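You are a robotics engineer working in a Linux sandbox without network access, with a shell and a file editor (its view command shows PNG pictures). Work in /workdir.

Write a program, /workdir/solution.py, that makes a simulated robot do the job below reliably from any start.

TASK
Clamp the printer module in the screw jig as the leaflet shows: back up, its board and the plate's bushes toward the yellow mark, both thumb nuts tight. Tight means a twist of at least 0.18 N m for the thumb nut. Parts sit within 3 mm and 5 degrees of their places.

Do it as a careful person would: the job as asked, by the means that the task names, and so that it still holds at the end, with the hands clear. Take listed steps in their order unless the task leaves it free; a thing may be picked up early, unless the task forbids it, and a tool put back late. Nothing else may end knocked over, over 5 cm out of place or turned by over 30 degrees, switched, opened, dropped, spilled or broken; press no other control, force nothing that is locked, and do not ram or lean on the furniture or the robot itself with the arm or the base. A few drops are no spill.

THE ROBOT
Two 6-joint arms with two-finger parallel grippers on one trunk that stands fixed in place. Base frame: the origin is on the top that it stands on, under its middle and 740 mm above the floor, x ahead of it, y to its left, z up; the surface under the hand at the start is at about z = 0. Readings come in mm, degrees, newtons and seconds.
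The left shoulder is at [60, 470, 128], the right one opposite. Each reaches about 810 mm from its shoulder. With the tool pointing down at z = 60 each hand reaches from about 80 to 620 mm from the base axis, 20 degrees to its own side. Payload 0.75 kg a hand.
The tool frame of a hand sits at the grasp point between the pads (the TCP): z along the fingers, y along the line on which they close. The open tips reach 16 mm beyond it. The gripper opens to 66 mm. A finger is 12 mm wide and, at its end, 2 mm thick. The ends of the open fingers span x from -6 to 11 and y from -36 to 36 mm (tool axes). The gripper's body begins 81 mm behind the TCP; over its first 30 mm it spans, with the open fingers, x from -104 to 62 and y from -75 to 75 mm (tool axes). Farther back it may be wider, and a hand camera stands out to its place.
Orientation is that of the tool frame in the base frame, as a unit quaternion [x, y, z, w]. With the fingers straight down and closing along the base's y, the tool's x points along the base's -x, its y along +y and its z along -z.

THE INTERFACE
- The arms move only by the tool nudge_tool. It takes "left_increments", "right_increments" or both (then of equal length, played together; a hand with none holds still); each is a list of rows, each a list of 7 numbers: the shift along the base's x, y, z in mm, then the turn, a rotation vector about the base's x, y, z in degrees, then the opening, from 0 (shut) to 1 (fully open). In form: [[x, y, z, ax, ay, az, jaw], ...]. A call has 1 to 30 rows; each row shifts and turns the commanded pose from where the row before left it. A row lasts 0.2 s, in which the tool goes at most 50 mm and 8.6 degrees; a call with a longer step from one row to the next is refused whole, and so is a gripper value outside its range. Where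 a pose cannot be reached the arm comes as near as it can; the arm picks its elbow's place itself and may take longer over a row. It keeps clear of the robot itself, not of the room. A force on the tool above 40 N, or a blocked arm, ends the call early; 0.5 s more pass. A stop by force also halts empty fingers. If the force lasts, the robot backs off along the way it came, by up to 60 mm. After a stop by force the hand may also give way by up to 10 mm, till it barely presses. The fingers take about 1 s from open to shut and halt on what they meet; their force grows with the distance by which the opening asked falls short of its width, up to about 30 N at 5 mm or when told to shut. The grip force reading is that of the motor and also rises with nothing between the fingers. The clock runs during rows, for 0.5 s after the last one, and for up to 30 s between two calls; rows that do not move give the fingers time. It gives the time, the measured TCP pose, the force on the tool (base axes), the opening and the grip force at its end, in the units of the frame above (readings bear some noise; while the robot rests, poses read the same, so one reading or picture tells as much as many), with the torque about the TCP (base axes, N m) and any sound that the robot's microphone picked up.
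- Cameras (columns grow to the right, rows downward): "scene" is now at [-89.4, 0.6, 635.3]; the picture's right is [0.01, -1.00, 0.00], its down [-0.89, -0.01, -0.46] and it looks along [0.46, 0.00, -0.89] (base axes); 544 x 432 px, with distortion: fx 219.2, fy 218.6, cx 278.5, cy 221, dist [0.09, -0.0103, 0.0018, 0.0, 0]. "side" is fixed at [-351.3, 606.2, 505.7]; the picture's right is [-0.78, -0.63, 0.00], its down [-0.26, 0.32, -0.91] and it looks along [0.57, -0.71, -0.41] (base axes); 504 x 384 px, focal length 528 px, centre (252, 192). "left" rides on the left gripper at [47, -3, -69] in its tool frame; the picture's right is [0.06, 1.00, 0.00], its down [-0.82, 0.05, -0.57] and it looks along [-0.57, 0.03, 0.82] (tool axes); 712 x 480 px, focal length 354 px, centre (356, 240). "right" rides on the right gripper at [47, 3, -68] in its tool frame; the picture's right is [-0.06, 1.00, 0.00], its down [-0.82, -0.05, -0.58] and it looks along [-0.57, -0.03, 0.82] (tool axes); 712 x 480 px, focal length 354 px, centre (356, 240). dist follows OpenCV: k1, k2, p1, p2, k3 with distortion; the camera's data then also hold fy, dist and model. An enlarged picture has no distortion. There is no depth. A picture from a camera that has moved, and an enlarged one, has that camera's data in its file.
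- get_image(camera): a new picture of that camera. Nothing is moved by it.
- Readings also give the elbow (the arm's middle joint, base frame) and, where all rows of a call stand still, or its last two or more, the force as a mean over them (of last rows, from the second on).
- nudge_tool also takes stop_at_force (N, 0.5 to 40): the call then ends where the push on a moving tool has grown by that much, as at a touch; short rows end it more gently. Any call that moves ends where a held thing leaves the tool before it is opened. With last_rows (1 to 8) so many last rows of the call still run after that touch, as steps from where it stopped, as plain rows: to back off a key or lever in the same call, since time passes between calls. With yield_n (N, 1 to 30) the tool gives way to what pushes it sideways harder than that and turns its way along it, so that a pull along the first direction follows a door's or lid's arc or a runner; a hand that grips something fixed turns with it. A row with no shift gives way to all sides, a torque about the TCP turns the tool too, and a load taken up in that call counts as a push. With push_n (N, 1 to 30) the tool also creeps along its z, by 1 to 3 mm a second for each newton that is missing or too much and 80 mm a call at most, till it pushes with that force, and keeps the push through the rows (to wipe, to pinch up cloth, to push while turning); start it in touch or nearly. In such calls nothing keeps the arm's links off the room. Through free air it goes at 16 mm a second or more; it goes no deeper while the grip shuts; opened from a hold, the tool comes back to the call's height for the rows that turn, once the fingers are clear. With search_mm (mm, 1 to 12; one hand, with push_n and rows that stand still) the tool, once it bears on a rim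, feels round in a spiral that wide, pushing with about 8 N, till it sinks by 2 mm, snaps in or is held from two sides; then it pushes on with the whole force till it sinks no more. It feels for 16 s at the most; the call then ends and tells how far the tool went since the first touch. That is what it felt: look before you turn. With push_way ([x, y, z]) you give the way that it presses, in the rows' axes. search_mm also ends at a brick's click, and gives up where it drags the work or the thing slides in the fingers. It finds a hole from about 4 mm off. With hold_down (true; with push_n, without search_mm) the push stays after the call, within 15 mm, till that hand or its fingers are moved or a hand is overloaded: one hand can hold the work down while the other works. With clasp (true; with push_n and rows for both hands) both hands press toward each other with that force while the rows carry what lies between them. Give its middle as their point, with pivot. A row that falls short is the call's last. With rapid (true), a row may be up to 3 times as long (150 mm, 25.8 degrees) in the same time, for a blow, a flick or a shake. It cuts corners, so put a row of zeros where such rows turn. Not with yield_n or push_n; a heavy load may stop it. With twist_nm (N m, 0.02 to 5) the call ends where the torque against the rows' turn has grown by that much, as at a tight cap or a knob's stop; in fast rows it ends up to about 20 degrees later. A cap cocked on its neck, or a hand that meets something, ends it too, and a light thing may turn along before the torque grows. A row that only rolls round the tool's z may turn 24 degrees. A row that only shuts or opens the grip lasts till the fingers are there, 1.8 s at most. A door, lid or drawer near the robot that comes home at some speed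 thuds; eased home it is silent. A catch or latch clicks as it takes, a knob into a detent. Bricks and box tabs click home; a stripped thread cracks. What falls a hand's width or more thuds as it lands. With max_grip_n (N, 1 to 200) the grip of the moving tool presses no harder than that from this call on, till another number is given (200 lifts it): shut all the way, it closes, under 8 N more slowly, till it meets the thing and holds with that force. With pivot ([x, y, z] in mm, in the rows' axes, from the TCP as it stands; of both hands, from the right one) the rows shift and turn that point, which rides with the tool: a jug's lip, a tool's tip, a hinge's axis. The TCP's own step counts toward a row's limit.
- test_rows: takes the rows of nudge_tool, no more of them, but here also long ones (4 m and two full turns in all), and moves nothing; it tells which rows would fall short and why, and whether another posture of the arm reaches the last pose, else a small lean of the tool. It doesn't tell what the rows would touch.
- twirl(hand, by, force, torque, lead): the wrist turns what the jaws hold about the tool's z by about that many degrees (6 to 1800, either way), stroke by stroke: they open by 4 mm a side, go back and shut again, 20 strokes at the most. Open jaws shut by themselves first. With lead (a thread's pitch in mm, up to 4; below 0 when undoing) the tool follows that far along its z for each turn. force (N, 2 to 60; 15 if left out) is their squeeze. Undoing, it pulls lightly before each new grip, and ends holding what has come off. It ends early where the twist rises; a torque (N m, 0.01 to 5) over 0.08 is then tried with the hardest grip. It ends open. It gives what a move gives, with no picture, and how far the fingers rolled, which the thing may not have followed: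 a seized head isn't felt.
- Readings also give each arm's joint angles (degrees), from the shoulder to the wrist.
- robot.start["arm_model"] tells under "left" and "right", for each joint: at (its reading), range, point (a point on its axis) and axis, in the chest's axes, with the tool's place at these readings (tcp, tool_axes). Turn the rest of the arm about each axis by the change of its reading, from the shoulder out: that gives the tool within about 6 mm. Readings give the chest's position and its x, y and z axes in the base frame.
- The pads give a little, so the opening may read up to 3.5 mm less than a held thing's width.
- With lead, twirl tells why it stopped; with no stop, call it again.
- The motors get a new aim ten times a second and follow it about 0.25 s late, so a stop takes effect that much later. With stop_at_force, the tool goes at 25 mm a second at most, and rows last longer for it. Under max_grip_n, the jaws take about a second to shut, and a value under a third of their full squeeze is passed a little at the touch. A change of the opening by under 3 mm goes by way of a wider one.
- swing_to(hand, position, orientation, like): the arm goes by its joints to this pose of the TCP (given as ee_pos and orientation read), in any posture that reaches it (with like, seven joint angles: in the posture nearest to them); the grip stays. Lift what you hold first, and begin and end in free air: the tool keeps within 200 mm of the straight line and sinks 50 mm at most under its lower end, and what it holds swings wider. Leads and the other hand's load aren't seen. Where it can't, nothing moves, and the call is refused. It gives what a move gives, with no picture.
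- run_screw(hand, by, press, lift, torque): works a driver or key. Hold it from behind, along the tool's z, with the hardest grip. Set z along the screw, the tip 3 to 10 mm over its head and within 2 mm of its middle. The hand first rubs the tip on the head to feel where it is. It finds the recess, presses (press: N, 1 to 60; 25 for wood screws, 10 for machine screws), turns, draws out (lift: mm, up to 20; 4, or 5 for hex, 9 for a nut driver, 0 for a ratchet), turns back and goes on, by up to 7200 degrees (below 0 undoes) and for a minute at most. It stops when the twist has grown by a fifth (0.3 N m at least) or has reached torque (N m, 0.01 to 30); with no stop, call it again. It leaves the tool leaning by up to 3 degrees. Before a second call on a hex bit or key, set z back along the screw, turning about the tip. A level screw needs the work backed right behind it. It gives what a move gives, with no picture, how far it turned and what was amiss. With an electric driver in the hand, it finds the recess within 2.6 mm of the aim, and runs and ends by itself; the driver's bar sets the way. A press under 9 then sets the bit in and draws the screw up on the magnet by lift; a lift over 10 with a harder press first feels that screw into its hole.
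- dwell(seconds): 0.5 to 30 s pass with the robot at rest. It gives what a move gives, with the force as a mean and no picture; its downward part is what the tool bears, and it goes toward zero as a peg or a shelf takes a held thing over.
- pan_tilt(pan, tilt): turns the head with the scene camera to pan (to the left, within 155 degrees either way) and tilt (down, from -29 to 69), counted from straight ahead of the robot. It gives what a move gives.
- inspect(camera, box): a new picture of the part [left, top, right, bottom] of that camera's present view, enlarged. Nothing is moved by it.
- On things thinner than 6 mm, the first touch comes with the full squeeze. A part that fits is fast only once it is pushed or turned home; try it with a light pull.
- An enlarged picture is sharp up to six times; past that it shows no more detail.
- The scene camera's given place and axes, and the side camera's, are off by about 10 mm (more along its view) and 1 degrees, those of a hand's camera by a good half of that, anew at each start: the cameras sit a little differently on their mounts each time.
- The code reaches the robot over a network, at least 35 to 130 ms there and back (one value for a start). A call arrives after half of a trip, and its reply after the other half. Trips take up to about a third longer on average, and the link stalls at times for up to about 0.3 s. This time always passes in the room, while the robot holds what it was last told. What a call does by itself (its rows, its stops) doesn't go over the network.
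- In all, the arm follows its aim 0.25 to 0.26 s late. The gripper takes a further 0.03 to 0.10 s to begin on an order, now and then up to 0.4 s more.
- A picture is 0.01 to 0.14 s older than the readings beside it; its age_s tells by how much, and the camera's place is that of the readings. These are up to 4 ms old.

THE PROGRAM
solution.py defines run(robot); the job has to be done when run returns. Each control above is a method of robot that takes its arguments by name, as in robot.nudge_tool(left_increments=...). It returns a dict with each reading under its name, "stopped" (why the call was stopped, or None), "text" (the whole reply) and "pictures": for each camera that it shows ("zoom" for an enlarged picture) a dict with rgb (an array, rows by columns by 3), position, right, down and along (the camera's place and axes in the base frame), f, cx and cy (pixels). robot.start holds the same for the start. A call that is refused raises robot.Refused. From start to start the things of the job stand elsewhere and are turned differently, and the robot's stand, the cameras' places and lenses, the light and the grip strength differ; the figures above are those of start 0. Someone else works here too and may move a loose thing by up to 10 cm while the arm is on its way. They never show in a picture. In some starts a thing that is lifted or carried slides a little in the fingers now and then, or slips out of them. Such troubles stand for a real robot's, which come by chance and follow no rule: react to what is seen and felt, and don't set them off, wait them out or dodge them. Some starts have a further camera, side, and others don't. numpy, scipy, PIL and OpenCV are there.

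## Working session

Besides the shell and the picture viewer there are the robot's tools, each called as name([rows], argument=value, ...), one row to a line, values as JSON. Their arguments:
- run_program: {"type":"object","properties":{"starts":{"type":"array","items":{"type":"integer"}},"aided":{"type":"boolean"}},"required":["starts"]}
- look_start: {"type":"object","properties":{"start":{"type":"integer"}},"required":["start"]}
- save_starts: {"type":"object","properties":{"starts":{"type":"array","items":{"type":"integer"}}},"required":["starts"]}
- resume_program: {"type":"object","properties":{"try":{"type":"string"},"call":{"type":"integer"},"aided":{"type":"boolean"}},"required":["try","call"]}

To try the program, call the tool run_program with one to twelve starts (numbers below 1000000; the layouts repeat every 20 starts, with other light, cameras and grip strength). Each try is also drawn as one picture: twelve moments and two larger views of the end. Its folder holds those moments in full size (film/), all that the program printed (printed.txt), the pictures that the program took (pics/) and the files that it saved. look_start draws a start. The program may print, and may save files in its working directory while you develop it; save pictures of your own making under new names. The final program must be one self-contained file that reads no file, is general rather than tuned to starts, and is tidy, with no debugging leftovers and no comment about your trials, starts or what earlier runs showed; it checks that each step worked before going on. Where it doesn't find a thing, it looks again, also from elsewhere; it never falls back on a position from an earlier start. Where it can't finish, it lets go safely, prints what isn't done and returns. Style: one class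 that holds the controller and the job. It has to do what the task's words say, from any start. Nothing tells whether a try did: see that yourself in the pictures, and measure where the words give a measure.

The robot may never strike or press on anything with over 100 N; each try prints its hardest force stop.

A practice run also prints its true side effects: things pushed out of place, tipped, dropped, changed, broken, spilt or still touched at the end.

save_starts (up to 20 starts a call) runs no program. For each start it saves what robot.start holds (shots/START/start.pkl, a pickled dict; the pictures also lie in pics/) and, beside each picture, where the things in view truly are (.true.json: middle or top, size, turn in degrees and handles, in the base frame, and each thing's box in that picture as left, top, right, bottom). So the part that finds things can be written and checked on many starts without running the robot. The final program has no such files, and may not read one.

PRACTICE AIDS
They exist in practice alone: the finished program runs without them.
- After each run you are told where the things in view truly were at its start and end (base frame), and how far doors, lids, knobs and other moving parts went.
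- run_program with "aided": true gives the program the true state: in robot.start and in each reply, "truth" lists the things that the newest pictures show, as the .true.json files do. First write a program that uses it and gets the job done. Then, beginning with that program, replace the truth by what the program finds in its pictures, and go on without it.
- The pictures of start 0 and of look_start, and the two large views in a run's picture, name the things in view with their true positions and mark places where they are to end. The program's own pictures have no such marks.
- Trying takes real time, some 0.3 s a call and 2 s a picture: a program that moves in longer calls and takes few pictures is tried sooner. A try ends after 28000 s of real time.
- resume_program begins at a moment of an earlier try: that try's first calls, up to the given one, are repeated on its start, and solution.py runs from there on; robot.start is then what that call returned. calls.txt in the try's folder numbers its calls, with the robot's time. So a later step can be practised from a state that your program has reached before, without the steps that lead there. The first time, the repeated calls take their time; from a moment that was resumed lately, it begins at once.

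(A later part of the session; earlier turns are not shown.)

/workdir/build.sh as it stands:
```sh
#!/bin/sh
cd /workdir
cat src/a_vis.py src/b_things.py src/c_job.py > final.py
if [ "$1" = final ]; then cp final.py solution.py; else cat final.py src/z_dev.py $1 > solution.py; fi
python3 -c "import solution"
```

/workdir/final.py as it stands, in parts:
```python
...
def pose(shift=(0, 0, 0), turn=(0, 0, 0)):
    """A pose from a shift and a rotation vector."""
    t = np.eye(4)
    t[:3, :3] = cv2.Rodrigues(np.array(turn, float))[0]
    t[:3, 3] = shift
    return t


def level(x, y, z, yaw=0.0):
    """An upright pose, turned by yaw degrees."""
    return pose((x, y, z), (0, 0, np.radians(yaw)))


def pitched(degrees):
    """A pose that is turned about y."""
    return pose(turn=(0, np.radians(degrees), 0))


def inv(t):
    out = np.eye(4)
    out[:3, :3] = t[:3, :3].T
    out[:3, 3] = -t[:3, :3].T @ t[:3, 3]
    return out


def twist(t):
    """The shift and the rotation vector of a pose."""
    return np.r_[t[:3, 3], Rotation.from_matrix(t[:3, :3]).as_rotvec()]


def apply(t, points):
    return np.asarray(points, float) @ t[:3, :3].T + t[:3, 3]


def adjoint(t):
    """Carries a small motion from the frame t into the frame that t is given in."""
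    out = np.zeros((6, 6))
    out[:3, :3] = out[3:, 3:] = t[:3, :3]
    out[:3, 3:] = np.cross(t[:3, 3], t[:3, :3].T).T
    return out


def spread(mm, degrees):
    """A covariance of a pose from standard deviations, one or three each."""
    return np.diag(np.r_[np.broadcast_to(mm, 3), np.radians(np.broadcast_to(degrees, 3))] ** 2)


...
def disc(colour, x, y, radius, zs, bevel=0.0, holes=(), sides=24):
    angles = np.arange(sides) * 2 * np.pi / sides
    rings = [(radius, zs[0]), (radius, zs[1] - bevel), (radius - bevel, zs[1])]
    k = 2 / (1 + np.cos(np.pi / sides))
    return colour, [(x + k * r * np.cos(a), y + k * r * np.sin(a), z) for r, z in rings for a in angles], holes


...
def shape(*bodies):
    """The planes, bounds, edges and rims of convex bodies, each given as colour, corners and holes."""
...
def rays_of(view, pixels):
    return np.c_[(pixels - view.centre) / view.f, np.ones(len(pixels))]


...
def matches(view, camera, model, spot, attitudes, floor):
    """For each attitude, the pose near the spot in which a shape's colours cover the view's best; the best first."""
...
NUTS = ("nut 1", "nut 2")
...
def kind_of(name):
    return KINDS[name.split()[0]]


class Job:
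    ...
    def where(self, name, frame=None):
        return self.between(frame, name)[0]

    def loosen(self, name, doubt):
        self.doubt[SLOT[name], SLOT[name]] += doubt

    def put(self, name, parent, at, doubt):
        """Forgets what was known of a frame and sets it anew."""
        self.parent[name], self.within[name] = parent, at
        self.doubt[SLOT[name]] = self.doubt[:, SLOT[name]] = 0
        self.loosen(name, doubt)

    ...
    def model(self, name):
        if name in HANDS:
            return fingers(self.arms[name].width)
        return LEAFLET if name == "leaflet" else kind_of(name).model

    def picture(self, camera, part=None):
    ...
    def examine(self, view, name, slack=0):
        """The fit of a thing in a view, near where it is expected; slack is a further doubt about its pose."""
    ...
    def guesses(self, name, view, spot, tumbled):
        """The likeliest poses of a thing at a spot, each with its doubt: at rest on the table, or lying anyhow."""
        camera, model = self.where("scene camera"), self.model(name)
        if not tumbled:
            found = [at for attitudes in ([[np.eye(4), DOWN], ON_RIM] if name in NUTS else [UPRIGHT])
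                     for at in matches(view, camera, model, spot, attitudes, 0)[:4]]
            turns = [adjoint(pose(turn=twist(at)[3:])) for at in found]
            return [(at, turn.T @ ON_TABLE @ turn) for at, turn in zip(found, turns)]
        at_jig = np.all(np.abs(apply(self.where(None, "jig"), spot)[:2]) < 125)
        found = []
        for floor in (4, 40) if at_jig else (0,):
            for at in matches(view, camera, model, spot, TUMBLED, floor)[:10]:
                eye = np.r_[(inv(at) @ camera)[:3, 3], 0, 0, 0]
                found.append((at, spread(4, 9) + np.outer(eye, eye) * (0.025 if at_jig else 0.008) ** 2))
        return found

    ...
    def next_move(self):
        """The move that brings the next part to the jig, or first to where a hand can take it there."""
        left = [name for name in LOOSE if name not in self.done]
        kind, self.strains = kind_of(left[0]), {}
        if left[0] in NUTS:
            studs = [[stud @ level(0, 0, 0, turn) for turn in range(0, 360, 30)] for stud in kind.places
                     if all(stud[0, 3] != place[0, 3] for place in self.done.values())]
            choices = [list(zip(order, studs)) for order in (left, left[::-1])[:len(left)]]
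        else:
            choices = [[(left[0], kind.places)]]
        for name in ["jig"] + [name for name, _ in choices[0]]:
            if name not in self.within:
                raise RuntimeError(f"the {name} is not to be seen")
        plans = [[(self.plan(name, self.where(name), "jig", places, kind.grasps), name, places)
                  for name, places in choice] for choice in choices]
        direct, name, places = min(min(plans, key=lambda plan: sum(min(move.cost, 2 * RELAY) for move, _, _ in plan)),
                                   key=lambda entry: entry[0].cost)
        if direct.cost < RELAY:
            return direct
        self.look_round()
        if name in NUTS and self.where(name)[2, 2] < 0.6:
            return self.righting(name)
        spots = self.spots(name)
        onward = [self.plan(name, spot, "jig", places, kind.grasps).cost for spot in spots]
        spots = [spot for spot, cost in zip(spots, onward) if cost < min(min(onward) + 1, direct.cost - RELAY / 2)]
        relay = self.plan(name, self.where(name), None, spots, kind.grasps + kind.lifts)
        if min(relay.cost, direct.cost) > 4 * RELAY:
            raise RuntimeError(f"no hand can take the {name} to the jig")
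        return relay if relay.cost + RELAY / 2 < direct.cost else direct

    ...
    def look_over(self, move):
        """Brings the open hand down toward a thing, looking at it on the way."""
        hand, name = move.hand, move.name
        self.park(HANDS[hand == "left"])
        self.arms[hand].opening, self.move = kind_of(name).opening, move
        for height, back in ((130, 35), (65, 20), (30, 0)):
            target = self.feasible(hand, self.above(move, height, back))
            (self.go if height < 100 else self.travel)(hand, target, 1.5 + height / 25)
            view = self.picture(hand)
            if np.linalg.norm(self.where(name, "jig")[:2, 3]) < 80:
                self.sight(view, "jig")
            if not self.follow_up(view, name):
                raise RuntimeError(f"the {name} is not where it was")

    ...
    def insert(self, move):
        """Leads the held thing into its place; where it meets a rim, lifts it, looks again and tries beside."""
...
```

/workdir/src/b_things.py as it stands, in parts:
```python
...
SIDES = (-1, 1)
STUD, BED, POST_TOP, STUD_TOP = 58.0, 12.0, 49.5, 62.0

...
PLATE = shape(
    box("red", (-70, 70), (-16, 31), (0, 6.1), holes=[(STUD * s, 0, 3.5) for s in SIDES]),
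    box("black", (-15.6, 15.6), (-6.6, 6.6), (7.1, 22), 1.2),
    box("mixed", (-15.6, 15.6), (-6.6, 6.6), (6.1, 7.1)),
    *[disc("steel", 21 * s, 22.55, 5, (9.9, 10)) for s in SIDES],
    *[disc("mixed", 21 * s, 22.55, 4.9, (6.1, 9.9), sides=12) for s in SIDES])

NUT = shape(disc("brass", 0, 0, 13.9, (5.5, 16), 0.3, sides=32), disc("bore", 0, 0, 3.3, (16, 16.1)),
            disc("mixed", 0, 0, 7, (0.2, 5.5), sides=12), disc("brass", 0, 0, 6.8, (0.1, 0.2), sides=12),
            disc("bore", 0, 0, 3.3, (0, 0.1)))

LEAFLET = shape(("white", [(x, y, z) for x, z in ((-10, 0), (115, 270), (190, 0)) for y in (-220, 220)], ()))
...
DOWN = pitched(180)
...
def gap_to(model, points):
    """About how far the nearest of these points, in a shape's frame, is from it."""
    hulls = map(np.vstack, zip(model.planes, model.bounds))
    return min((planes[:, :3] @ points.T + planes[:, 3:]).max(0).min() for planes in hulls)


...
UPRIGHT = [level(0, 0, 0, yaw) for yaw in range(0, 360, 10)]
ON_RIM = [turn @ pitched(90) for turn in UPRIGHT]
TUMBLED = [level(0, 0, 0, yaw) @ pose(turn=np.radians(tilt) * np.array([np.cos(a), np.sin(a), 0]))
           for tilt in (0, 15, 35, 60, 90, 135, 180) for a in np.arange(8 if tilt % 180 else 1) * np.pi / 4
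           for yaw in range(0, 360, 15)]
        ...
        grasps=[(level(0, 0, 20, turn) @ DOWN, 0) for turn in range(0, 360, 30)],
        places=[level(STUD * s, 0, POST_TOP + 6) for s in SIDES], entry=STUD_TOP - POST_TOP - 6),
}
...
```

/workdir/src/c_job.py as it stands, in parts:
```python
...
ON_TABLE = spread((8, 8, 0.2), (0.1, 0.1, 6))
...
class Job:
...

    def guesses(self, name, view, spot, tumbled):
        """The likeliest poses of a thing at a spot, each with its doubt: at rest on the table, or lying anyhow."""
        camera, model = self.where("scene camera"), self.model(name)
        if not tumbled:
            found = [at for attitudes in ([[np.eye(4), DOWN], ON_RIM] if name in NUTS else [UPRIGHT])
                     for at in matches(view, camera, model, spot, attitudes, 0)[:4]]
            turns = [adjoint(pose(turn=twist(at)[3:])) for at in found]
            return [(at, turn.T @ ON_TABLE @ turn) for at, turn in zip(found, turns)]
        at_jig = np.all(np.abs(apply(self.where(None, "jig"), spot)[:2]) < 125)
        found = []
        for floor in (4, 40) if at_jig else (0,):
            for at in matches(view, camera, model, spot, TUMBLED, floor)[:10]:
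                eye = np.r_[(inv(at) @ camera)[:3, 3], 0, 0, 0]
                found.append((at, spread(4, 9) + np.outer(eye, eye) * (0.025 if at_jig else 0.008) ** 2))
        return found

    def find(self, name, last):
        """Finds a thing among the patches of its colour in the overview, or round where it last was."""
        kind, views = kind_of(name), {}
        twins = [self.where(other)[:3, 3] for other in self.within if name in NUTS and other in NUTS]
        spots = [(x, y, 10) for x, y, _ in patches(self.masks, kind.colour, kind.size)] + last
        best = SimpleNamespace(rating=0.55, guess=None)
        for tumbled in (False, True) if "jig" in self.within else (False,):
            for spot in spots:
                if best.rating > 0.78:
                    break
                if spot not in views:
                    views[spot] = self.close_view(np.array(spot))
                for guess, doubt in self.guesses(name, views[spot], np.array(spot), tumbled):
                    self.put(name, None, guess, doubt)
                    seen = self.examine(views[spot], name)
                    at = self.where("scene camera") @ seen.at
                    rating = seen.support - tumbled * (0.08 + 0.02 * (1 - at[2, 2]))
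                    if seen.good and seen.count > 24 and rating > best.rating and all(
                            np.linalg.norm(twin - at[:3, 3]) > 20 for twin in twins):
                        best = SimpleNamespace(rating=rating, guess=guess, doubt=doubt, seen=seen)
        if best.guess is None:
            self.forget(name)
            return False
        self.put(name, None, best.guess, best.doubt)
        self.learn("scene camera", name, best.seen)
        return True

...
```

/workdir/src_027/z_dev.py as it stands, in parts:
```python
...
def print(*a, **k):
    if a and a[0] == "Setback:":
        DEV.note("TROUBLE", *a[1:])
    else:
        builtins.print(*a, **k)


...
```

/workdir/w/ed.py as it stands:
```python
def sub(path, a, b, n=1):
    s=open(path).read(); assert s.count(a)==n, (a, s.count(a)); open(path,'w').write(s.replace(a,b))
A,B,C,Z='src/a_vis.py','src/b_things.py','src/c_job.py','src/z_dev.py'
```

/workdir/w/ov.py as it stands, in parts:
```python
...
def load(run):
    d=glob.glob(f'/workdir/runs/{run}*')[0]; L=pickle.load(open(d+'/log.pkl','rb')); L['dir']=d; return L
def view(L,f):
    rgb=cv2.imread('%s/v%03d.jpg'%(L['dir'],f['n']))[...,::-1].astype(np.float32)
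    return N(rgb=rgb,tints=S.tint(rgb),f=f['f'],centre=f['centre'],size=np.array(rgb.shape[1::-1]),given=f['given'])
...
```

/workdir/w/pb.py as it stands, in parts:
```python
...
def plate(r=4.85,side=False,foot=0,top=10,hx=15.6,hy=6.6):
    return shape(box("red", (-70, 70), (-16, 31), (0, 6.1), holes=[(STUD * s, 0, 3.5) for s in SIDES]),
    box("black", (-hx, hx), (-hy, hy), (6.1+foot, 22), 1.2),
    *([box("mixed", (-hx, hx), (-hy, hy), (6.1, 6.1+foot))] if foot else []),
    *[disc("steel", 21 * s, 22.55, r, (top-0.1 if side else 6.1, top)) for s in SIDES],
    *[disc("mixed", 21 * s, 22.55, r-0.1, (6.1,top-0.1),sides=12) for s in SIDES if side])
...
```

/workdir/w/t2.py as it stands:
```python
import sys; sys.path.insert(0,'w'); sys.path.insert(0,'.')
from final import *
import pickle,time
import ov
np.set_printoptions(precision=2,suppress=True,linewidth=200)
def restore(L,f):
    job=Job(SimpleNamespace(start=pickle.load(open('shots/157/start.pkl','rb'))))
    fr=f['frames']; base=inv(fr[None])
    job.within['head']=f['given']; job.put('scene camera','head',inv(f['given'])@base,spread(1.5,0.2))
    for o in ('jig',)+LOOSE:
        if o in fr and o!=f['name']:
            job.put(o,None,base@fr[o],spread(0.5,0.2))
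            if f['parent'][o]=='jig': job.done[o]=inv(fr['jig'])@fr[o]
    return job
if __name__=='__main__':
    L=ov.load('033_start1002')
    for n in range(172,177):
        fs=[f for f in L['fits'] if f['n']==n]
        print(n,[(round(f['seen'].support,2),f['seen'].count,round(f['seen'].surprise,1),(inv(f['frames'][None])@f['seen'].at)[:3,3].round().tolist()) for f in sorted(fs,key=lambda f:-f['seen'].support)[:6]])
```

View /workdir/w/m.png

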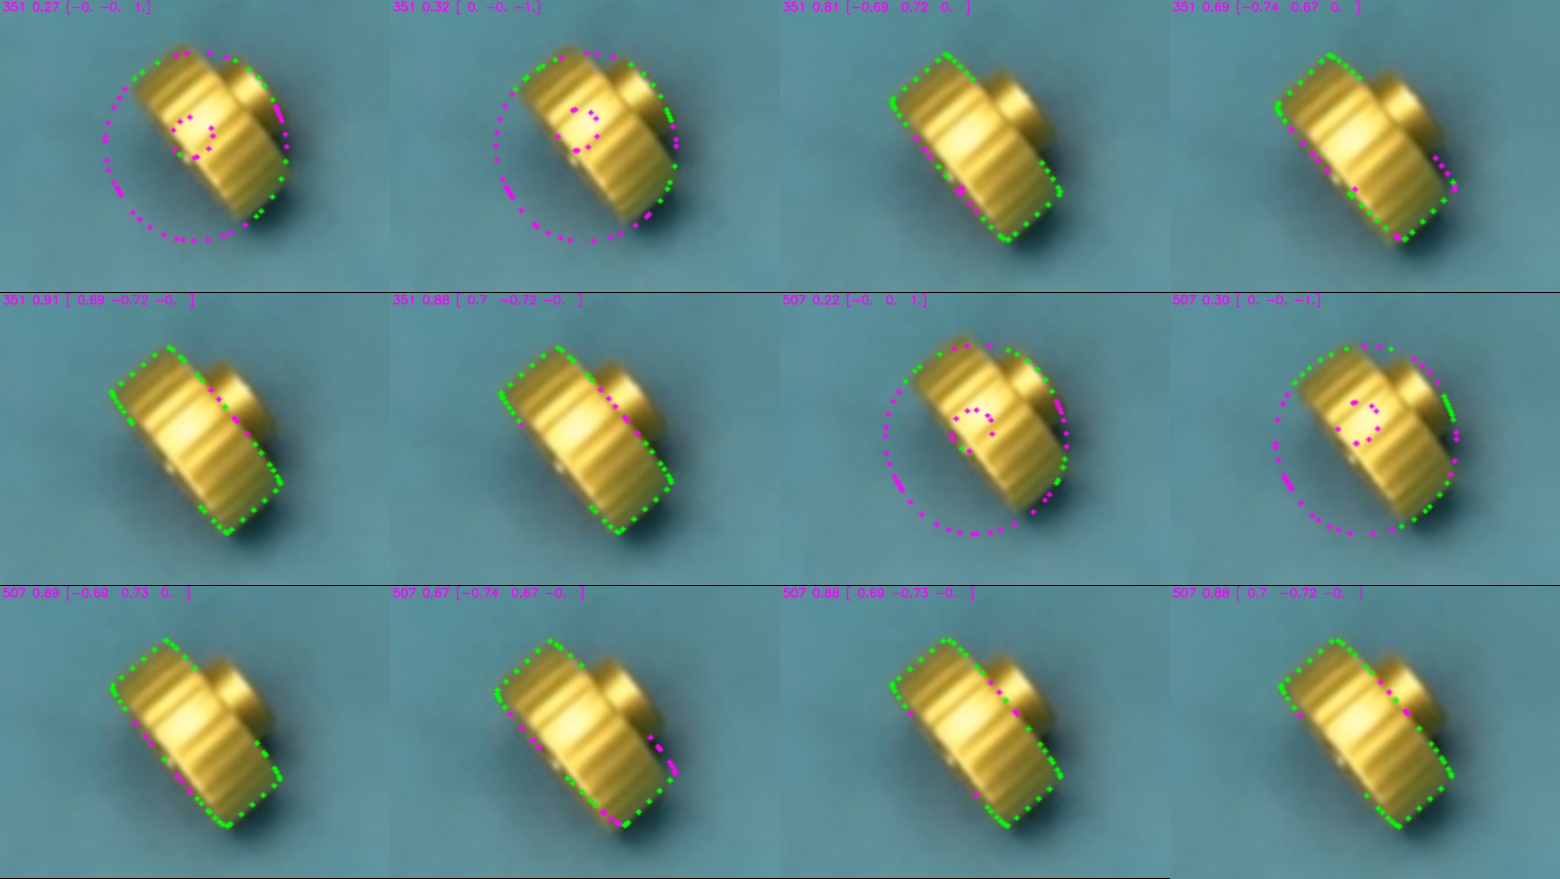

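```bash
cd /workdir && rm -rf src_033 && cp -r src src_033 && cat > /tmp/e.py <<'EOF'
import sys; sys.path.insert(0,'w')
from ed import *
sub(B,'''NUT = shape(disc("brass", 0, 0, 13.9, (5.5, 16), 0.3, sides=32), disc("bore", 0, 0, 3.3, (16, 16.1)),
            disc("mixed", 0, 0, 7, (0.2, 5.5), sides=12), disc("brass", 0, 0, 6.8, (0.1, 0.2), sides=12),
            disc("bore", 0, 0, 3.3, (0, 0.1)))
''','''KNOB = disc("brass", 0, 0, 13.9, (5.5, 16), 0.3, sides=32), disc("bore", 0, 0, 3.3, (16, 16.1))
NUT = shape(*KNOB, disc("brass", 0, 0, 7, (0.1, 5.5)), disc("bore", 0, 0, 3.3, (0, 0.1)))
UPRIGHT_NUT = shape(*KNOB, disc("mixed", 0, 0, 7, (0, 5.5), sides=12))      # its boss is in the knob's shade
''')
sub(C,'''        return LEAFLET if name == "leaflet" else kind_of(name).model
''','''        if name in NUTS and not self.toppled(name):
            return UPRIGHT_NUT
        return LEAFLET if name == "leaflet" else kind_of(name).model
''')
sub(C,'''    def loosen(self, name, doubt):''','''    def toppled(self, name):
        return self.where(name)[2, 2] < 0.6

    def on_jig(self, name):
        return np.linalg.norm(self.where(name, "jig")[:2, 3]) < 80

    def loosen(self, name, doubt):''')
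sub(C,'''camera, model = self.where("scene camera"), self.model(name)''','''camera, model = self.where("scene camera"), kind_of(name).model''')
sub(C,'''for floor in (4, 40) if at_jig else (0,):''','''for floor in (4, POST_TOP + 6 if "plate" in self.done else 40) if at_jig else (0,):''')
sub(C,'''if name in NUTS and self.where(name)[2, 2] < 0.6:''','''if name in NUTS and self.toppled(name):''')
sub(C,'''            if np.linalg.norm(self.where(name, "jig")[:2, 3]) < 80:
''','''            if self.on_jig(name):
''')
sub(C,'''                                   key=lambda entry: entry[0].cost)
''','''                                   key=lambda entry: (not self.on_jig(entry[1]), entry[0].cost))
''')
EOF
python3 /tmp/e.py && ./build.sh && cat > w/t4.py <<'EOF'
"""offline: find a nut in logged zooms"""
import sys; sys.path.insert(0,'w'); sys.path.insert(0,'.')
from t2 import *
def test(run,n,spot=None):
    L=ov.load(run); fs=[f for f in L['fits'] if f['n']==n and f['name'].startswith('nut')]; f=fs[0]
    job=restore(L,f); v=ov.view(L,f); v.camera='scene camera'
    cam=job.where('scene camera'); ray=cam[:3,:3]@rays_of(v,(v.size/2)[None])[0]; spot=cam[:3,3]+ray*(10-cam[2,3])/ray[2]
    tr=[(t['centre'],t['tilt']) for t in f['truth'] or () if t['name'].endswith('nut')]
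    for tumbled in (False,True):
        out=[]; t=time.time()
        for g,d in job.guesses(f['name'],v,spot,tumbled):
            job.put(f['name'],None,g,d); s=job.examine(v,f['name']); at=cam@s.at
            out.append((round(s.support,2),s.count,str(at[:3,3].round()),str(at[:3,2].round(1))))
        print(run,n,tumbled,'%.1fs'%(time.time()-t),[tuple(map(str,o)) for o in sorted(out,reverse=True)[:5]])
        if max(out)[0]>0.78 and max(out)[1]>24: break
    print('   true',tr)
    return job
if __name__=='__main__':
    for a in sys.argv[1:]:
        r,n=a.split(':'); test(r,int(n))
EOF
python3 w/t4.py 033_start1002:173 033_start1002:176 033_start1004:313 033_start1004:351 033_start1004:507 033_start1004:545; grep -E "FIND nut . True.*tilt ([3-9][0-9]|1[0-9][0-9]) " runs/0{2,3}*/notes.txt | cut -c1-130
```

```text
033_start1002 173 False 0.4s [('0.0', '0', '[315. -23.  14.]', '[-1.   0.2 -0. ]'), ('0.0', '0', '[315. -22.  14.]', '[-1. -0. -0.]'), ('0.0', '0', '[309. -22.  16.]', '[-0.  0. -1.]'), ('0.0', '0', '[306. -22.   0.]', '[ 0. -0.  1.]'), ('0.0', '0', '[295. -20.  14.]', '[ 1.  -0.2  0. ]')]
033_start1002 173 True 8.7s [('0.68', '42', '[272. -20.  64.]', '[-0.6  0.   0.8]'), ('0.67', '41', '[273. -20.  63.]', '[-0.6 -0.   0.8]'), ('0.62', '27', '[280. -19.  55.]', '[-0.6 -0.   0.8]'), ('0.41', '30', '[263. -20.  65.]', '[1.  0.  0.1]'), ('0.0', '0', '[309. -20.   8.]', '[-0.6 -0.1  0.8]')]
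   true [([268.0, -24.0, 63.0], 0), ([321.0, -146.0, 8.0], 0)]
033_start1002 176 False 0.3s [('0.0', '0', '[315. -24.  14.]', '[-1.   0.2 -0. ]'), ('0.0', '0', '[315. -22.  14.]', '[-1.  0. -0.]'), ('0.0', '0', '[310. -22.  16.]', '[-0. -0. -1.]'), ('0.0', '0', '[306. -22.   0.]', '[0. 0. 1.]'), ('0.0', '0', '[295. -20.  14.]', '[ 1.  -0.2  0. ]')]
033_start1002 176 True 10.9s [('0.45', '31', '[259. -20.  69.]', '[ 1.   0.  -0.1]'), ('0.42', '30', '[263. -20.  65.]', '[1.  0.  0.1]'), ('0.39', '27', '[261. -19.  68.]', '[1. 0. 0.]'), ('0.38', '26', '[260. -19.  69.]', '[ 1.  0. -0.]'), ('0.0', '0', '[309. -24.   8.]', '[-0.6  0.1  0.8]')]
   true [([268.0, -24.0, 63.0], 0), ([321.0, -146.0, 8.0], 0)]
033_start1004 313 False 0.9s [('0.98', '58', '[ 318. -204.   16.]', '[-0.  0. -1.]'), ('0.74', '48', '[ 314. -202.   -0.]', '[ 0. -0.  1.]'), ('0.58', '38', '[ 322. -207.   14.]', '[-0.9  0.5  0. ]'), ('0.57', '37', '[ 322. -205.   14.]', '[-0.9  0.4  0. ]'), ('0.54', '36', '[ 303. -198.   14.]', '[ 0.9 -0.3 -0. ]')]
   true [([315.0, -148.0, 63.0], 0), ([318.0, -203.0, 8.0], 180)]
033_start1004 351 False 0.5s [('0.84', '49', '[86. 93. 14.]', '[-0.7  0.7  0. ]'), ('0.82', '49', '[86. 93. 14.]', '[-0.7  0.7 -0. ]'), ('0.55', '23', '[84. 92. 14.]', '[-0.5  0.8 -0. ]'), ('0.31', '20', '[ 79. 104.  16.]', '[-0.  0. -1.]'), ('0.29', '16', '[88. 95. 14.]', '[-0.9  0.5  0. ]')]
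   true [([315.0, -148.0, 63.0], 0), ([80.0, 99.0, 14.0], 90)]
033_start1004 507 False 0.6s [('0.89', '51', '[85. 92. 14.]', '[-0.7  0.7 -0. ]'), ('0.75', '43', '[85. 93. 14.]', '[-0.7  0.7 -0. ]'), ('0.59', '23', '[82. 91. 14.]', '[-0.5  0.9 -0. ]'), ('0.3', '16', '[87. 95. 14.]', '[-0.9  0.5 -0. ]'), ('0.29', '19', '[ 77. 103.  16.]', '[-0.  0. -1.]')]
   true [([315.0, -148.0, 63.0], 0), ([79.0, 98.0, 14.0], 90)]
033_start1004 545 False 0.7s [('0.91', '52', '[ 82. -96.  -0.]', '[-0. -0.  1.]'), ('0.74', '44', '[ 84. -96.  16.]', '[-0. -0. -1.]'), ('0.53', '29', '[ 70. -89.  14.]', '[ 0.9 -0.5  0. ]'), ('0.47', '27', '[ 69. -91.  14.]', '[ 0.9 -0.3 -0. ]'), ('0.42', '25', '[ 71. -87.  14.]', '[ 0.8 -0.6 -0. ]')]
   true [([315.0, -148.0, 63.0], 0), ([83.0, -96.0, 8.0], 0)]
runs/023_start100/notes.txt:[62|102] FIND nut 2 True [130.8  -27.45  16.1 ] tilt 180 4 [(1.0, 61), (0.97, 62), (0.86, 62)] 3.8s tr
runs/023_start105/notes.txt:[61|93] FIND nut 2 True [129.54  10.9   14.65] tilt 89 69 [(1.0, 60), (1.0, 60), (1.0, 60)] 94.1s true
runs/023_start105/notes.txt:[109|204] FIND nut 2 True [130.9  -45.69  16.1 ] tilt 180 4 [(1.0, 108), (0.96, 109), (0.77, 109)] 3.3
runs/023_start119/notes.txt:[59|93] FIND nut 2 True [138.29  -4.76  -0.71] tilt 35 40 [(1.0, 55), (1.0, 55), (0.95, 55)] 60.1s tru
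runs/024_start119/notes.txt:[79|129] FIND nut 2 True [313.02 -18.85  16.28] tilt 89 90 [(0.97, 79), (0.97, 79), (0.97, 79)] 67.6s 
runs/025_start100/notes.txt:[70|102] FIND nut 2 True [135.34  11.11   9.46] tilt 60 30 [(1.0, 70), (1.0, 66), (0.91, 67)] 45.8s tr
runs/025_start100/notes.txt:[88|152] FIND nut 2 True [135.56  11.12   9.49] tilt 60 30 [(1.0, 84), (0.97, 85), (0.94, 85)] 29.2s t
runs/025_start100/notes.txt:[110|208] FIND nut 2 True [136.07  10.9    9.04] tilt 60 30 [(1.0, 106), (0.94, 107), (0.92, 107)] 25.
runs/025_start100/notes.txt:[132|265] FIND nut 2 True [135.91  11.14   9.66] tilt 60 30 [(0.96, 128), (0.93, 128), (0.92, 129)] 27
runs/025_start100/notes.txt:[154|319] FIND nut 2 True [135.96  11.12   9.84] tilt 60 30 [(0.96, 150), (0.92, 151), (0.92, 150)] 17
runs/025_start100/notes.txt:[172|369] FIND nut 2 True [136.11  11.2    9.64] tilt 60 30 [(0.96, 168), (0.91, 168), (0.9, 169)] 19.
runs/025_start100/notes.txt:[190|420] FIND nut 2 True [136.14  11.2    9.7 ] tilt 60 30 [(0.96, 186), (0.91, 186), (0.91, 186)] 22
runs/025_start103/notes.txt:[65|94] FIND nut 2 True [ 79.46 -93.85  14.38] tilt 88 30 [(1.0, 62), (1.0, 62), (1.0, 62)] 43.5s true
runs/025_start103/notes.txt:[82|131] FIND nut 2 True [ 79.59 -93.86  14.2 ] tilt 88 30 [(1.0, 79), (1.0, 79), (1.0, 78)] 27.0s tru
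runs/025_start103/notes.txt:[99|165] FIND nut 2 True [ 79.64 -93.94  14.24] tilt 88 30 [(0.98, 96), (0.98, 96), (0.97, 95)] 29.4s 
runs/025_start105/notes.txt:[67|95] FIND nut 2 True [90.64 94.85 13.89] tilt 91 69 [(1.0, 66), (1.0, 66), (1.0, 66)] 104.8s true [
runs/025_start105/notes.txt:[109|191] FIND nut 2 True [ 97.15 -91.91  16.1 ] tilt 180 4 [(1.0, 108), (0.9, 109), (0.75, 109)] 3.5s
runs/025_start105/notes.txt:[157|284] FIND nut 2 True [88.34 91.28 14.22] tilt 90 69 [(0.98, 156), (0.97, 156), (0.97, 153)] 49.5s
runs/025_start114/notes.txt:[63|85] FIND nut 2 True [95.52 97.67 14.15] tilt 91 30 [(1.0, 63), (1.0, 60), (1.0, 59)] 32.4s true [(
runs/025_start114/notes.txt:[105|170] FIND nut 1 True [ 95.66 -88.65  16.1 ] tilt 180 2 [(0.95, 105), (0.65, 105)] 2.4s true [('nu
runs/025_start114/notes.txt:[148|257] FIND nut 2 True [85.27 91.13 14.01] tilt 90 30 [(1.0, 148), (1.0, 145), (1.0, 145)] 30.7s tr
runs/025_start119/notes.txt:[58|75] FIND nut 2 True [345.83   4.63  13.29] tilt 89 30 [(1.0, 55), (1.0, 55), (1.0, 55)] 33.2s true
runs/025_start157/notes.txt:[45|60] FIND nut 2 True [312.8  -78.39  50.42] tilt 57 68 [(0.96, 45), (0.96, 41), (0.95, 41)] 49.2s t
runs/025_start157/notes.txt:[65|119] FIND nut 2 True [311.5   15.07  49.71] tilt 56 56 [(0.96, 61), (0.95, 61), (0.9, 61)] 98.9s t
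runs/025_start157/notes.txt:[85|179] FIND nut 2 True [315.69 -69.65  47.06] tilt 57 56 [(1.0, 81), (1.0, 81), (1.0, 81)] 66.0s tru
runs/025_start157/notes.txt:[103|228] FIND nut 2 True [314.58 -78.97  49.45] tilt 57 56 [(0.93, 99), (0.91, 99), (0.88, 99)] 77.2s
runs/025_start157/notes.txt:[121|277] FIND nut 2 True [315.19 -78.73  49.43] tilt 57 56 [(1.0, 117), (0.91, 117), (0.91, 117)] 51.
runs/025_start157/notes.txt:[139|326] FIND nut 2 True [315.55 -78.77  49.18] tilt 57 56 [(1.0, 135), (0.92, 135), (0.92, 135)] 58.
runs/025_start157/notes.txt:[157|375] FIND nut 2 True [315.29 -76.55  49.77] tilt 57 56 [(0.93, 153), (0.91, 153), (0.9, 153)] 50.
runs/025_start157/notes.txt:[175|425] FIND nut 2 True [315.31 -77.94  49.92] tilt 57 56 [(0.92, 171), (0.88, 171), (0.82, 171)] 61
runs/025_start157/notes.txt:[193|474] FIND nut 2 True [315.77 -78.11  49.97] tilt 57 56 [(1.0, 189), (1.0, 189), (0.97, 189)] 63.6
runs/033_start1004/notes.txt:[313|488] FIND nut 1 True [ 317.37 -203.74   16.1 ] tilt 180 6 [(0.98, 313), (0.76, 313), (0.51, 313)
runs/033_start1004/notes.txt:[351|580] FIND nut 1 True [ 71.21 108.72  13.93] tilt 90 6 [(0.91, 351), (0.88, 351), (0.81, 351)] 2.
runs/033_start1004/notes.txt:[369|636] FIND nut 1 True [ 70.97 108.69  13.93] tilt 90 6 [(0.91, 369), (0.84, 369), (0.81, 369)] 2.
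runs/033_start1004/notes.txt:[401|714] FIND nut 1 True [ 70.66 108.51  13.93] tilt 90 6 [(0.91, 401), (0.88, 401), (0.86, 401)] 2.
runs/033_start1004/notes.txt:[419|769] FIND nut 1 True [ 70.73 108.56  13.93] tilt 90 6 [(0.91, 419), (0.86, 419), (0.86, 419)] 2.
runs/033_start1004/notes.txt:[437|825] FIND nut 1 True [ 70.65 108.6   13.93] tilt 90 6 [(0.91, 437), (0.88, 437), (0.84, 437)] 2.
runs/033_start1004/notes.txt:[471|904] FIND nut 1 True [ 70.05 107.62  13.93] tilt 90 6 [(0.9, 471), (0.86, 471), (0.81, 471)] 2.5
runs/033_start1004/notes.txt:[489|960] FIND nut 1 True [ 70.01 107.62  13.93] tilt 90 6 [(0.9, 489), (0.86, 489), (0.81, 489)] 2.3
runs/033_start1004/notes.txt:[507|1016] FIND nut 1 True [84.7  91.99 13.93] tilt 90 6 [(0.89, 507), (0.88, 507), (0.88, 507)] 2.3s
```

```bash
cd /workdir && cat > /tmp/e.py <<'EOF'
import sys,re; sys.path.insert(0,'w')
from ed import *
s=open('src/c_job.py').read()
i=s.index('    def guesses('); j=s.index('    def find(')
s=s[:i]+'''    def resting(self, name, view, spot):
        """The likeliest poses of a thing that rests at a spot, each with its doubt; a nut may rest on the plate."""
        camera, model, found = self.where("scene camera"), kind_of(name).model, []
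        for attitudes in ([np.eye(4), DOWN], ON_RIM) if name in NUTS else (UPRIGHT,):
            found += matches(view, camera, model, spot, attitudes, 0)[:4]
            if name in NUTS and "plate" in self.done:
                found += [at for at in matches(view, camera, model, spot, attitudes, PLATE_TOP)[:4]
                          if gap_to(PLATE, apply(self.where(None, "plate") @ at, model.corners)) < 2]
        turns = [adjoint(pose(turn=twist(at)[3:])) for at in found]
        return [(at, turn.T @ ON_TABLE @ turn) for at, turn in zip(found, turns)]

    def tumbled(self, name, view, spot):
        """The likeliest poses of a thing that lies anyhow at a spot, each with its doubt."""
        camera, model, found = self.where("scene camera"), kind_of(name).model, []
        at_jig = np.all(np.abs(apply(self.where(None, "jig"), spot)[:2]) < 125)
        for floor in (8, PLATE_TOP if "plate" in self.done else 40) if at_jig else (0,):
            for attitudes in TIPPED if name in NUTS else (TUMBLED,):
                for at in matches(view, camera, model, spot, attitudes, floor)[:2 if name in NUTS else 10]:
                    eye = np.r_[(inv(at) @ camera)[:3, 3], 0, 0, 0]
                    found.append((at, spread(4, 9) + np.outer(eye, eye) * (0.025 if at_jig else 0.008) ** 2))
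        return found

'''+s[j:]
open('src/c_job.py','w').write(s)
sub(C,'''self.guesses(name, views[spot], np.array(spot), tumbled):''','''(self.tumbled if tumbled else self.resting)(name, views[spot], np.array(spot)):''')
sub(B,'''STUD, BED, POST_TOP, STUD_TOP = 58.0, 12.0, 49.5, 62.0''','''STUD, BED, POST_TOP, PLATE_TOP, STUD_TOP = 58.0, 12.0, 49.5, 55.5, 62.0''')
sub(B,'''places=[level(STUD * s, 0, POST_TOP + 6) for s in SIDES], entry=STUD_TOP - POST_TOP - 6),''','''places=[level(STUD * s, 0, PLATE_TOP) for s in SIDES], entry=STUD_TOP - PLATE_TOP),''')
sub(B,'''ON_RIM = [turn @ pitched(90) for turn in UPRIGHT]
''','''ON_RIM = [turn @ pitched(90) for turn in UPRIGHT]
TIPPED = [[turn @ pitched(tilt) for turn in UPRIGHT[::2]] for tilt in (5, 35, 60, 90, 125, 175)]
''')
EOF
python3 /tmp/e.py && ./build.sh && sed -i 's/job.guesses(f\[.name.\],v,spot,tumbled)/(job.tumbled if tumbled else job.resting)(f["name"],v,spot)/' w/t4.py && python3 w/t4.py 033_start1002:173 033_start1002:176 033_start1004:351 025_start100:70 025_start103:65 025_start105:67 025_start114:63 025_start114:105 025_start114:148 025_start119:58 025_start157:45 025_start157:65 024_start119:79 023_start119:59 023_start105:61 2>&1 | cut -c1-330
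```

```text
033_start1002 173 False 1.2s [('0.93', '56', '[270. -20.  55.]', '[ 0. -0.  1.]'), ('0.68', '45', '[273. -20.  72.]', '[ 0.  0. -1.]'), ('0.43', '29', '[260. -17.  69.]', '[ 0.9 -0.3 -0. ]'), ('0.35', '24', '[280. -22.  69.]', '[-1.   0.2 -0. ]'), ('0.33', '22', '[259. -20.  69.]', '[ 1.  0. -0.]')]
   true [([268.0, -24.0, 63.0], 0), ([321.0, -146.0, 8.0], 0)]
033_start1002 176 False 1.2s [('0.88', '53', '[270. -20.  55.]', '[ 0. -0.  1.]'), ('0.7', '45', '[273. -20.  71.]', '[-0. -0. -1.]'), ('0.46', '32', '[260. -18.  69.]', '[ 0.9 -0.3 -0. ]'), ('0.4', '27', '[259. -20.  69.]', '[ 1.  -0.2  0. ]'), ('0.32', '22', '[280. -21.  69.]', '[-1.   0.2 -0. ]')]
   true [([268.0, -24.0, 63.0], 0), ([321.0, -146.0, 8.0], 0)]
033_start1004 351 False 0.9s [('0.84', '49', '[86. 93. 14.]', '[-0.7  0.7  0. ]'), ('0.82', '49', '[86. 93. 14.]', '[-0.7  0.7 -0. ]'), ('0.55', '23', '[84. 92. 14.]', '[-0.5  0.8 -0. ]'), ('0.31', '20', '[ 79. 104.  16.]', '[-0.  0. -1.]'), ('0.29', '16', '[88. 95. 14.]', '[-0.9  0.5  0. ]')]
   true [([315.0, -148.0, 63.0], 0), ([80.0, 99.0, 14.0], 90)]
025_start100 70 False 0.5s [('0.96', '23', '[ 126. -107.   -0.]', '[ 0. -0.  1.]'), ('0.71', '12', '[ 135. -108.   14.]', '[-1.   0.2  0. ]'), ('0.7', '14', '[ 117. -101.   14.]', '[ 0.9 -0.5 -0. ]'), ('0.58', '11', '[ 115. -103.   14.]', '[ 0.9 -0.3 -0. ]'), ('0.58', '11', '[ 114. -105.   14.]', '[ 1.  -0.2 -0. ]')]
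025_start100 70 True 1.4s [('1.0', '15', '[ 114. -107.   14.]', '[ 1.  0. -0.]'), ('0.97', '34', '[ 127. -107.   -1.]', '[-0.  0.  1.]'), ('0.97', '33', '[ 127. -108.   -2.]', '[-0.  0.  1.]'), ('0.88', '21', '[ 126. -107.   16.]', '[ 0.1 -0.  -1. ]'), ('0.85', '23', '[ 126. -107.   16.]', '[ 0.1 -0.  -1. ]')]
   true [([115.0, -110.0, 8.0], 0), ([128.0, 13.0, 14.0], 90)]
025_start103 65 False 0.6s [('0.95', '19', '[ 306. -222.   -0.]', '[0. 0. 1.]'), ('0.9', '19', '[ 313. -226.   14.]', '[-0.9  0.5  0. ]'), ('0.83', '19', '[ 295. -215.   14.]', '[ 0.9 -0.5 -0. ]'), ('0.7', '14', '[ 295. -218.   14.]', '[ 0.9 -0.3 -0. ]'), ('0.67', '12', '[ 314. -225.   14.]', '[-0.9  0.3  0. ]')]
025_start103 65 True 1.1s [('0.97', '29', '[ 306. -223.   -1.]', '[0. 0. 1.]'), ('0.95', '18', '[ 305. -222.    0.]', '[ 0.1 -0.   1. ]'), ('0.75', '15', '[ 295. -218.   13.]', '[ 0.9 -0.3  0. ]'), ('0.74', '28', '[ 303. -213.   19.]', '[ 0.1 -0.8 -0.6]'), ('0.74', '28', '[ 297. -225.   19.]', '[ 0.8  0.3 -0.6]')]
   true [([82.0, -99.0, 14.0], 90), ([302.0, -234.0, 8.0], 0)]
025_start105 67 False 0.5s [('0.89', '17', '[437.  50.  -0.]', '[ 0. -0.  1.]'), ('0.82', '18', '[445.  52.  14.]', '[-1.  -0.2  0. ]'), ('0.79', '19', '[424.  48.  14.]', '[ 1.   0.2 -0. ]'), ('0.78', '14', '[444.  54.  14.]', '[-0.9 -0.3  0. ]'), ('0.75', '15', '[424.  46.  14.]', '[ 0.9  0.3 -0. ]')]
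025_start105 67 True 3.0s [('0.98', '54', '[439.  50.  -2.]', '[0. 0. 1.]'), ('0.79', '31', '[437.  58.  10.]', '[-0.4 -0.8  0.5]'), ('0.77', '32', '[429.  42.  20.]', '[ 0.4  0.7 -0.6]'), ('0.73', '42', '[407.  47.  35.]', '[ 0.1 -0.   1. ]'), ('0.71', '27', '[428.  57.  23.]', '[ 0.4 -0.7 -0.6]')]
   true [([444.0, 44.0, 8.0], 0), ([103.0, 85.0, 14.0], 90)]
025_start114 63 False 0.5s [('1.0', '26', '[ 396. -285.   -0.]', '[ 0. -0.  1.]'), ('0.95', '36', '[ 384. -279.   14.]', '[ 0.9 -0.5 -0. ]'), ('0.94', '33', '[ 402. -290.   14.]', '[-0.9  0.5  0. ]'), ('0.93', '25', '[ 383. -280.   14.]', '[ 0.9 -0.4 -0. ]'), ('0.88', '21', '[ 403. -288.   14.]', '[-0.9  0.4  0. ]')]
   true [([395.0, -295.0, 8.0], 0), ([98.0, 82.0, 14.0], 90)]
025_start114 105 False 0.6s [('0.88', '51', '[ 96. -89.  16.]', '[-0.  0. -1.]'), ('0.69', '43', '[ 94. -88.  -0.]', '[ 0. -0.  1.]'), ('0.52', '30', '[104. -94.  14.]', '[-0.9  0.5  0. ]'), ('0.52', '30', '[103. -96.  14.]', '[-0.8  0.6 -0. ]'), ('0.5', '30', '[105. -91.  14.]', '[-0.9  0.3 -0. ]')]
   true [([395.0, -295.0, 8.0], 0), ([93.0, -98.0, 8.0], 180)]
025_start114 148 False 0.6s [('1.0', '28', '[ 397. -287.   -0.]', '[ 0. -0.  1.]'), ('0.98', '39', '[ 386. -280.   14.]', '[ 0.9 -0.5 -0. ]'), ('0.94', '30', '[ 404. -291.   14.]', '[-0.9  0.5  0. ]'), ('0.89', '25', '[ 386. -279.   14.]', '[ 0.8 -0.6 -0. ]'), ('0.86', '24', '[ 402. -293.   14.]', '[-0.8  0.6  0. ]')]
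   true [([395.0, -295.0, 8.0], 0), ([76.0, 89.0, 14.0], 90)]
025_start119 58 False 0.6s [('0.8', '16', '[ 230. -246.   14.]', '[ 0.8 -0.7 -0. ]'), ('0.75', '15', '[ 229. -248.   14.]', '[ 0.9 -0.5 -0. ]'), ('0.74', '14', '[ 231. -245.   14.]', '[ 0.6 -0.8 -0. ]'), ('0.65', '13', '[ 247. -258.   14.]', '[-0.9  0.5  0. ]'), ('0.0', '0', '[ 242. -256.   16.]', '[ 0. -0. -1.]')]
025_start119 58 True 1.7s [('0.82', '14', '[ 230. -247.   13.]', '[ 0.8 -0.7 -0. ]'), ('0.81', '22', '[ 239. -262.    8.]', '[-0.1  0.9  0.5]'), ('0.81', '13', '[ 239. -253.    0.]', '[-0.  -0.1  1. ]'), ('0.79', '19', '[ 246. -261.   13.]', '[-0.8  0.7 -0. ]'), ('0.73', '24', '[ 241. -255.   16.]', '[ 0.1 -0.1 -1. ]')]
   true [([250.0, -248.0, 8.0], 0), ([348.0, 9.0, 14.0], 90)]
025_start157 45 False 0.6s [('0.96', '22', '[ 128. -123.   -0.]', '[ 0. -0.  1.]'), ('0.84', '16', '[ 116. -118.   14.]', '[ 0.9 -0.4 -0. ]'), ('0.79', '15', '[ 137. -126.   14.]', '[-0.9  0.3  0. ]'), ('0.74', '14', '[ 117. -117.   14.]', '[ 0.9 -0.5 -0. ]'), ('0.68', '15', '[ 136. -127.   14.]', '[-0.9  0.5  0. ]')]
025_start157 45 True 1.4s [('1.0', '21', '[ 129. -122.    0.]', '[-0.1 -0.   1. ]'), ('1.0', '10', '[ 128. -123.   16.]', '[ 0.1  0.  -1. ]'), ('1.0', '9', '[ 128. -123.   16.]', '[ 0.1  0.  -1. ]'), ('0.91', '29', '[ 129. -122.   -1.]', '[-0.  -0.1  1. ]'), ('0.81', '13', '[ 117. -119.   13.]', '[ 0.9 -0.3 -0. ]')]
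   true [([141.0, -125.0, 8.0], 0), ([100.0, 30.0, 8.0], 0)]
Traceback (most recent call last):
  File "/workdir/w/t4.py", line 20, in <module>
    r,n=a.split(':'); test(r,int(n))
                      ~~~~^^^^^^^^^^
  File "/workdir/w/t4.py", line 5, in test
    L=ov.load(run); fs=[f for f in L['fits'] if f['n']==n and f['name'].startswith('nut')]; f=fs[0]
                                                                                              ~~^^^
IndexError: list index out of range
```

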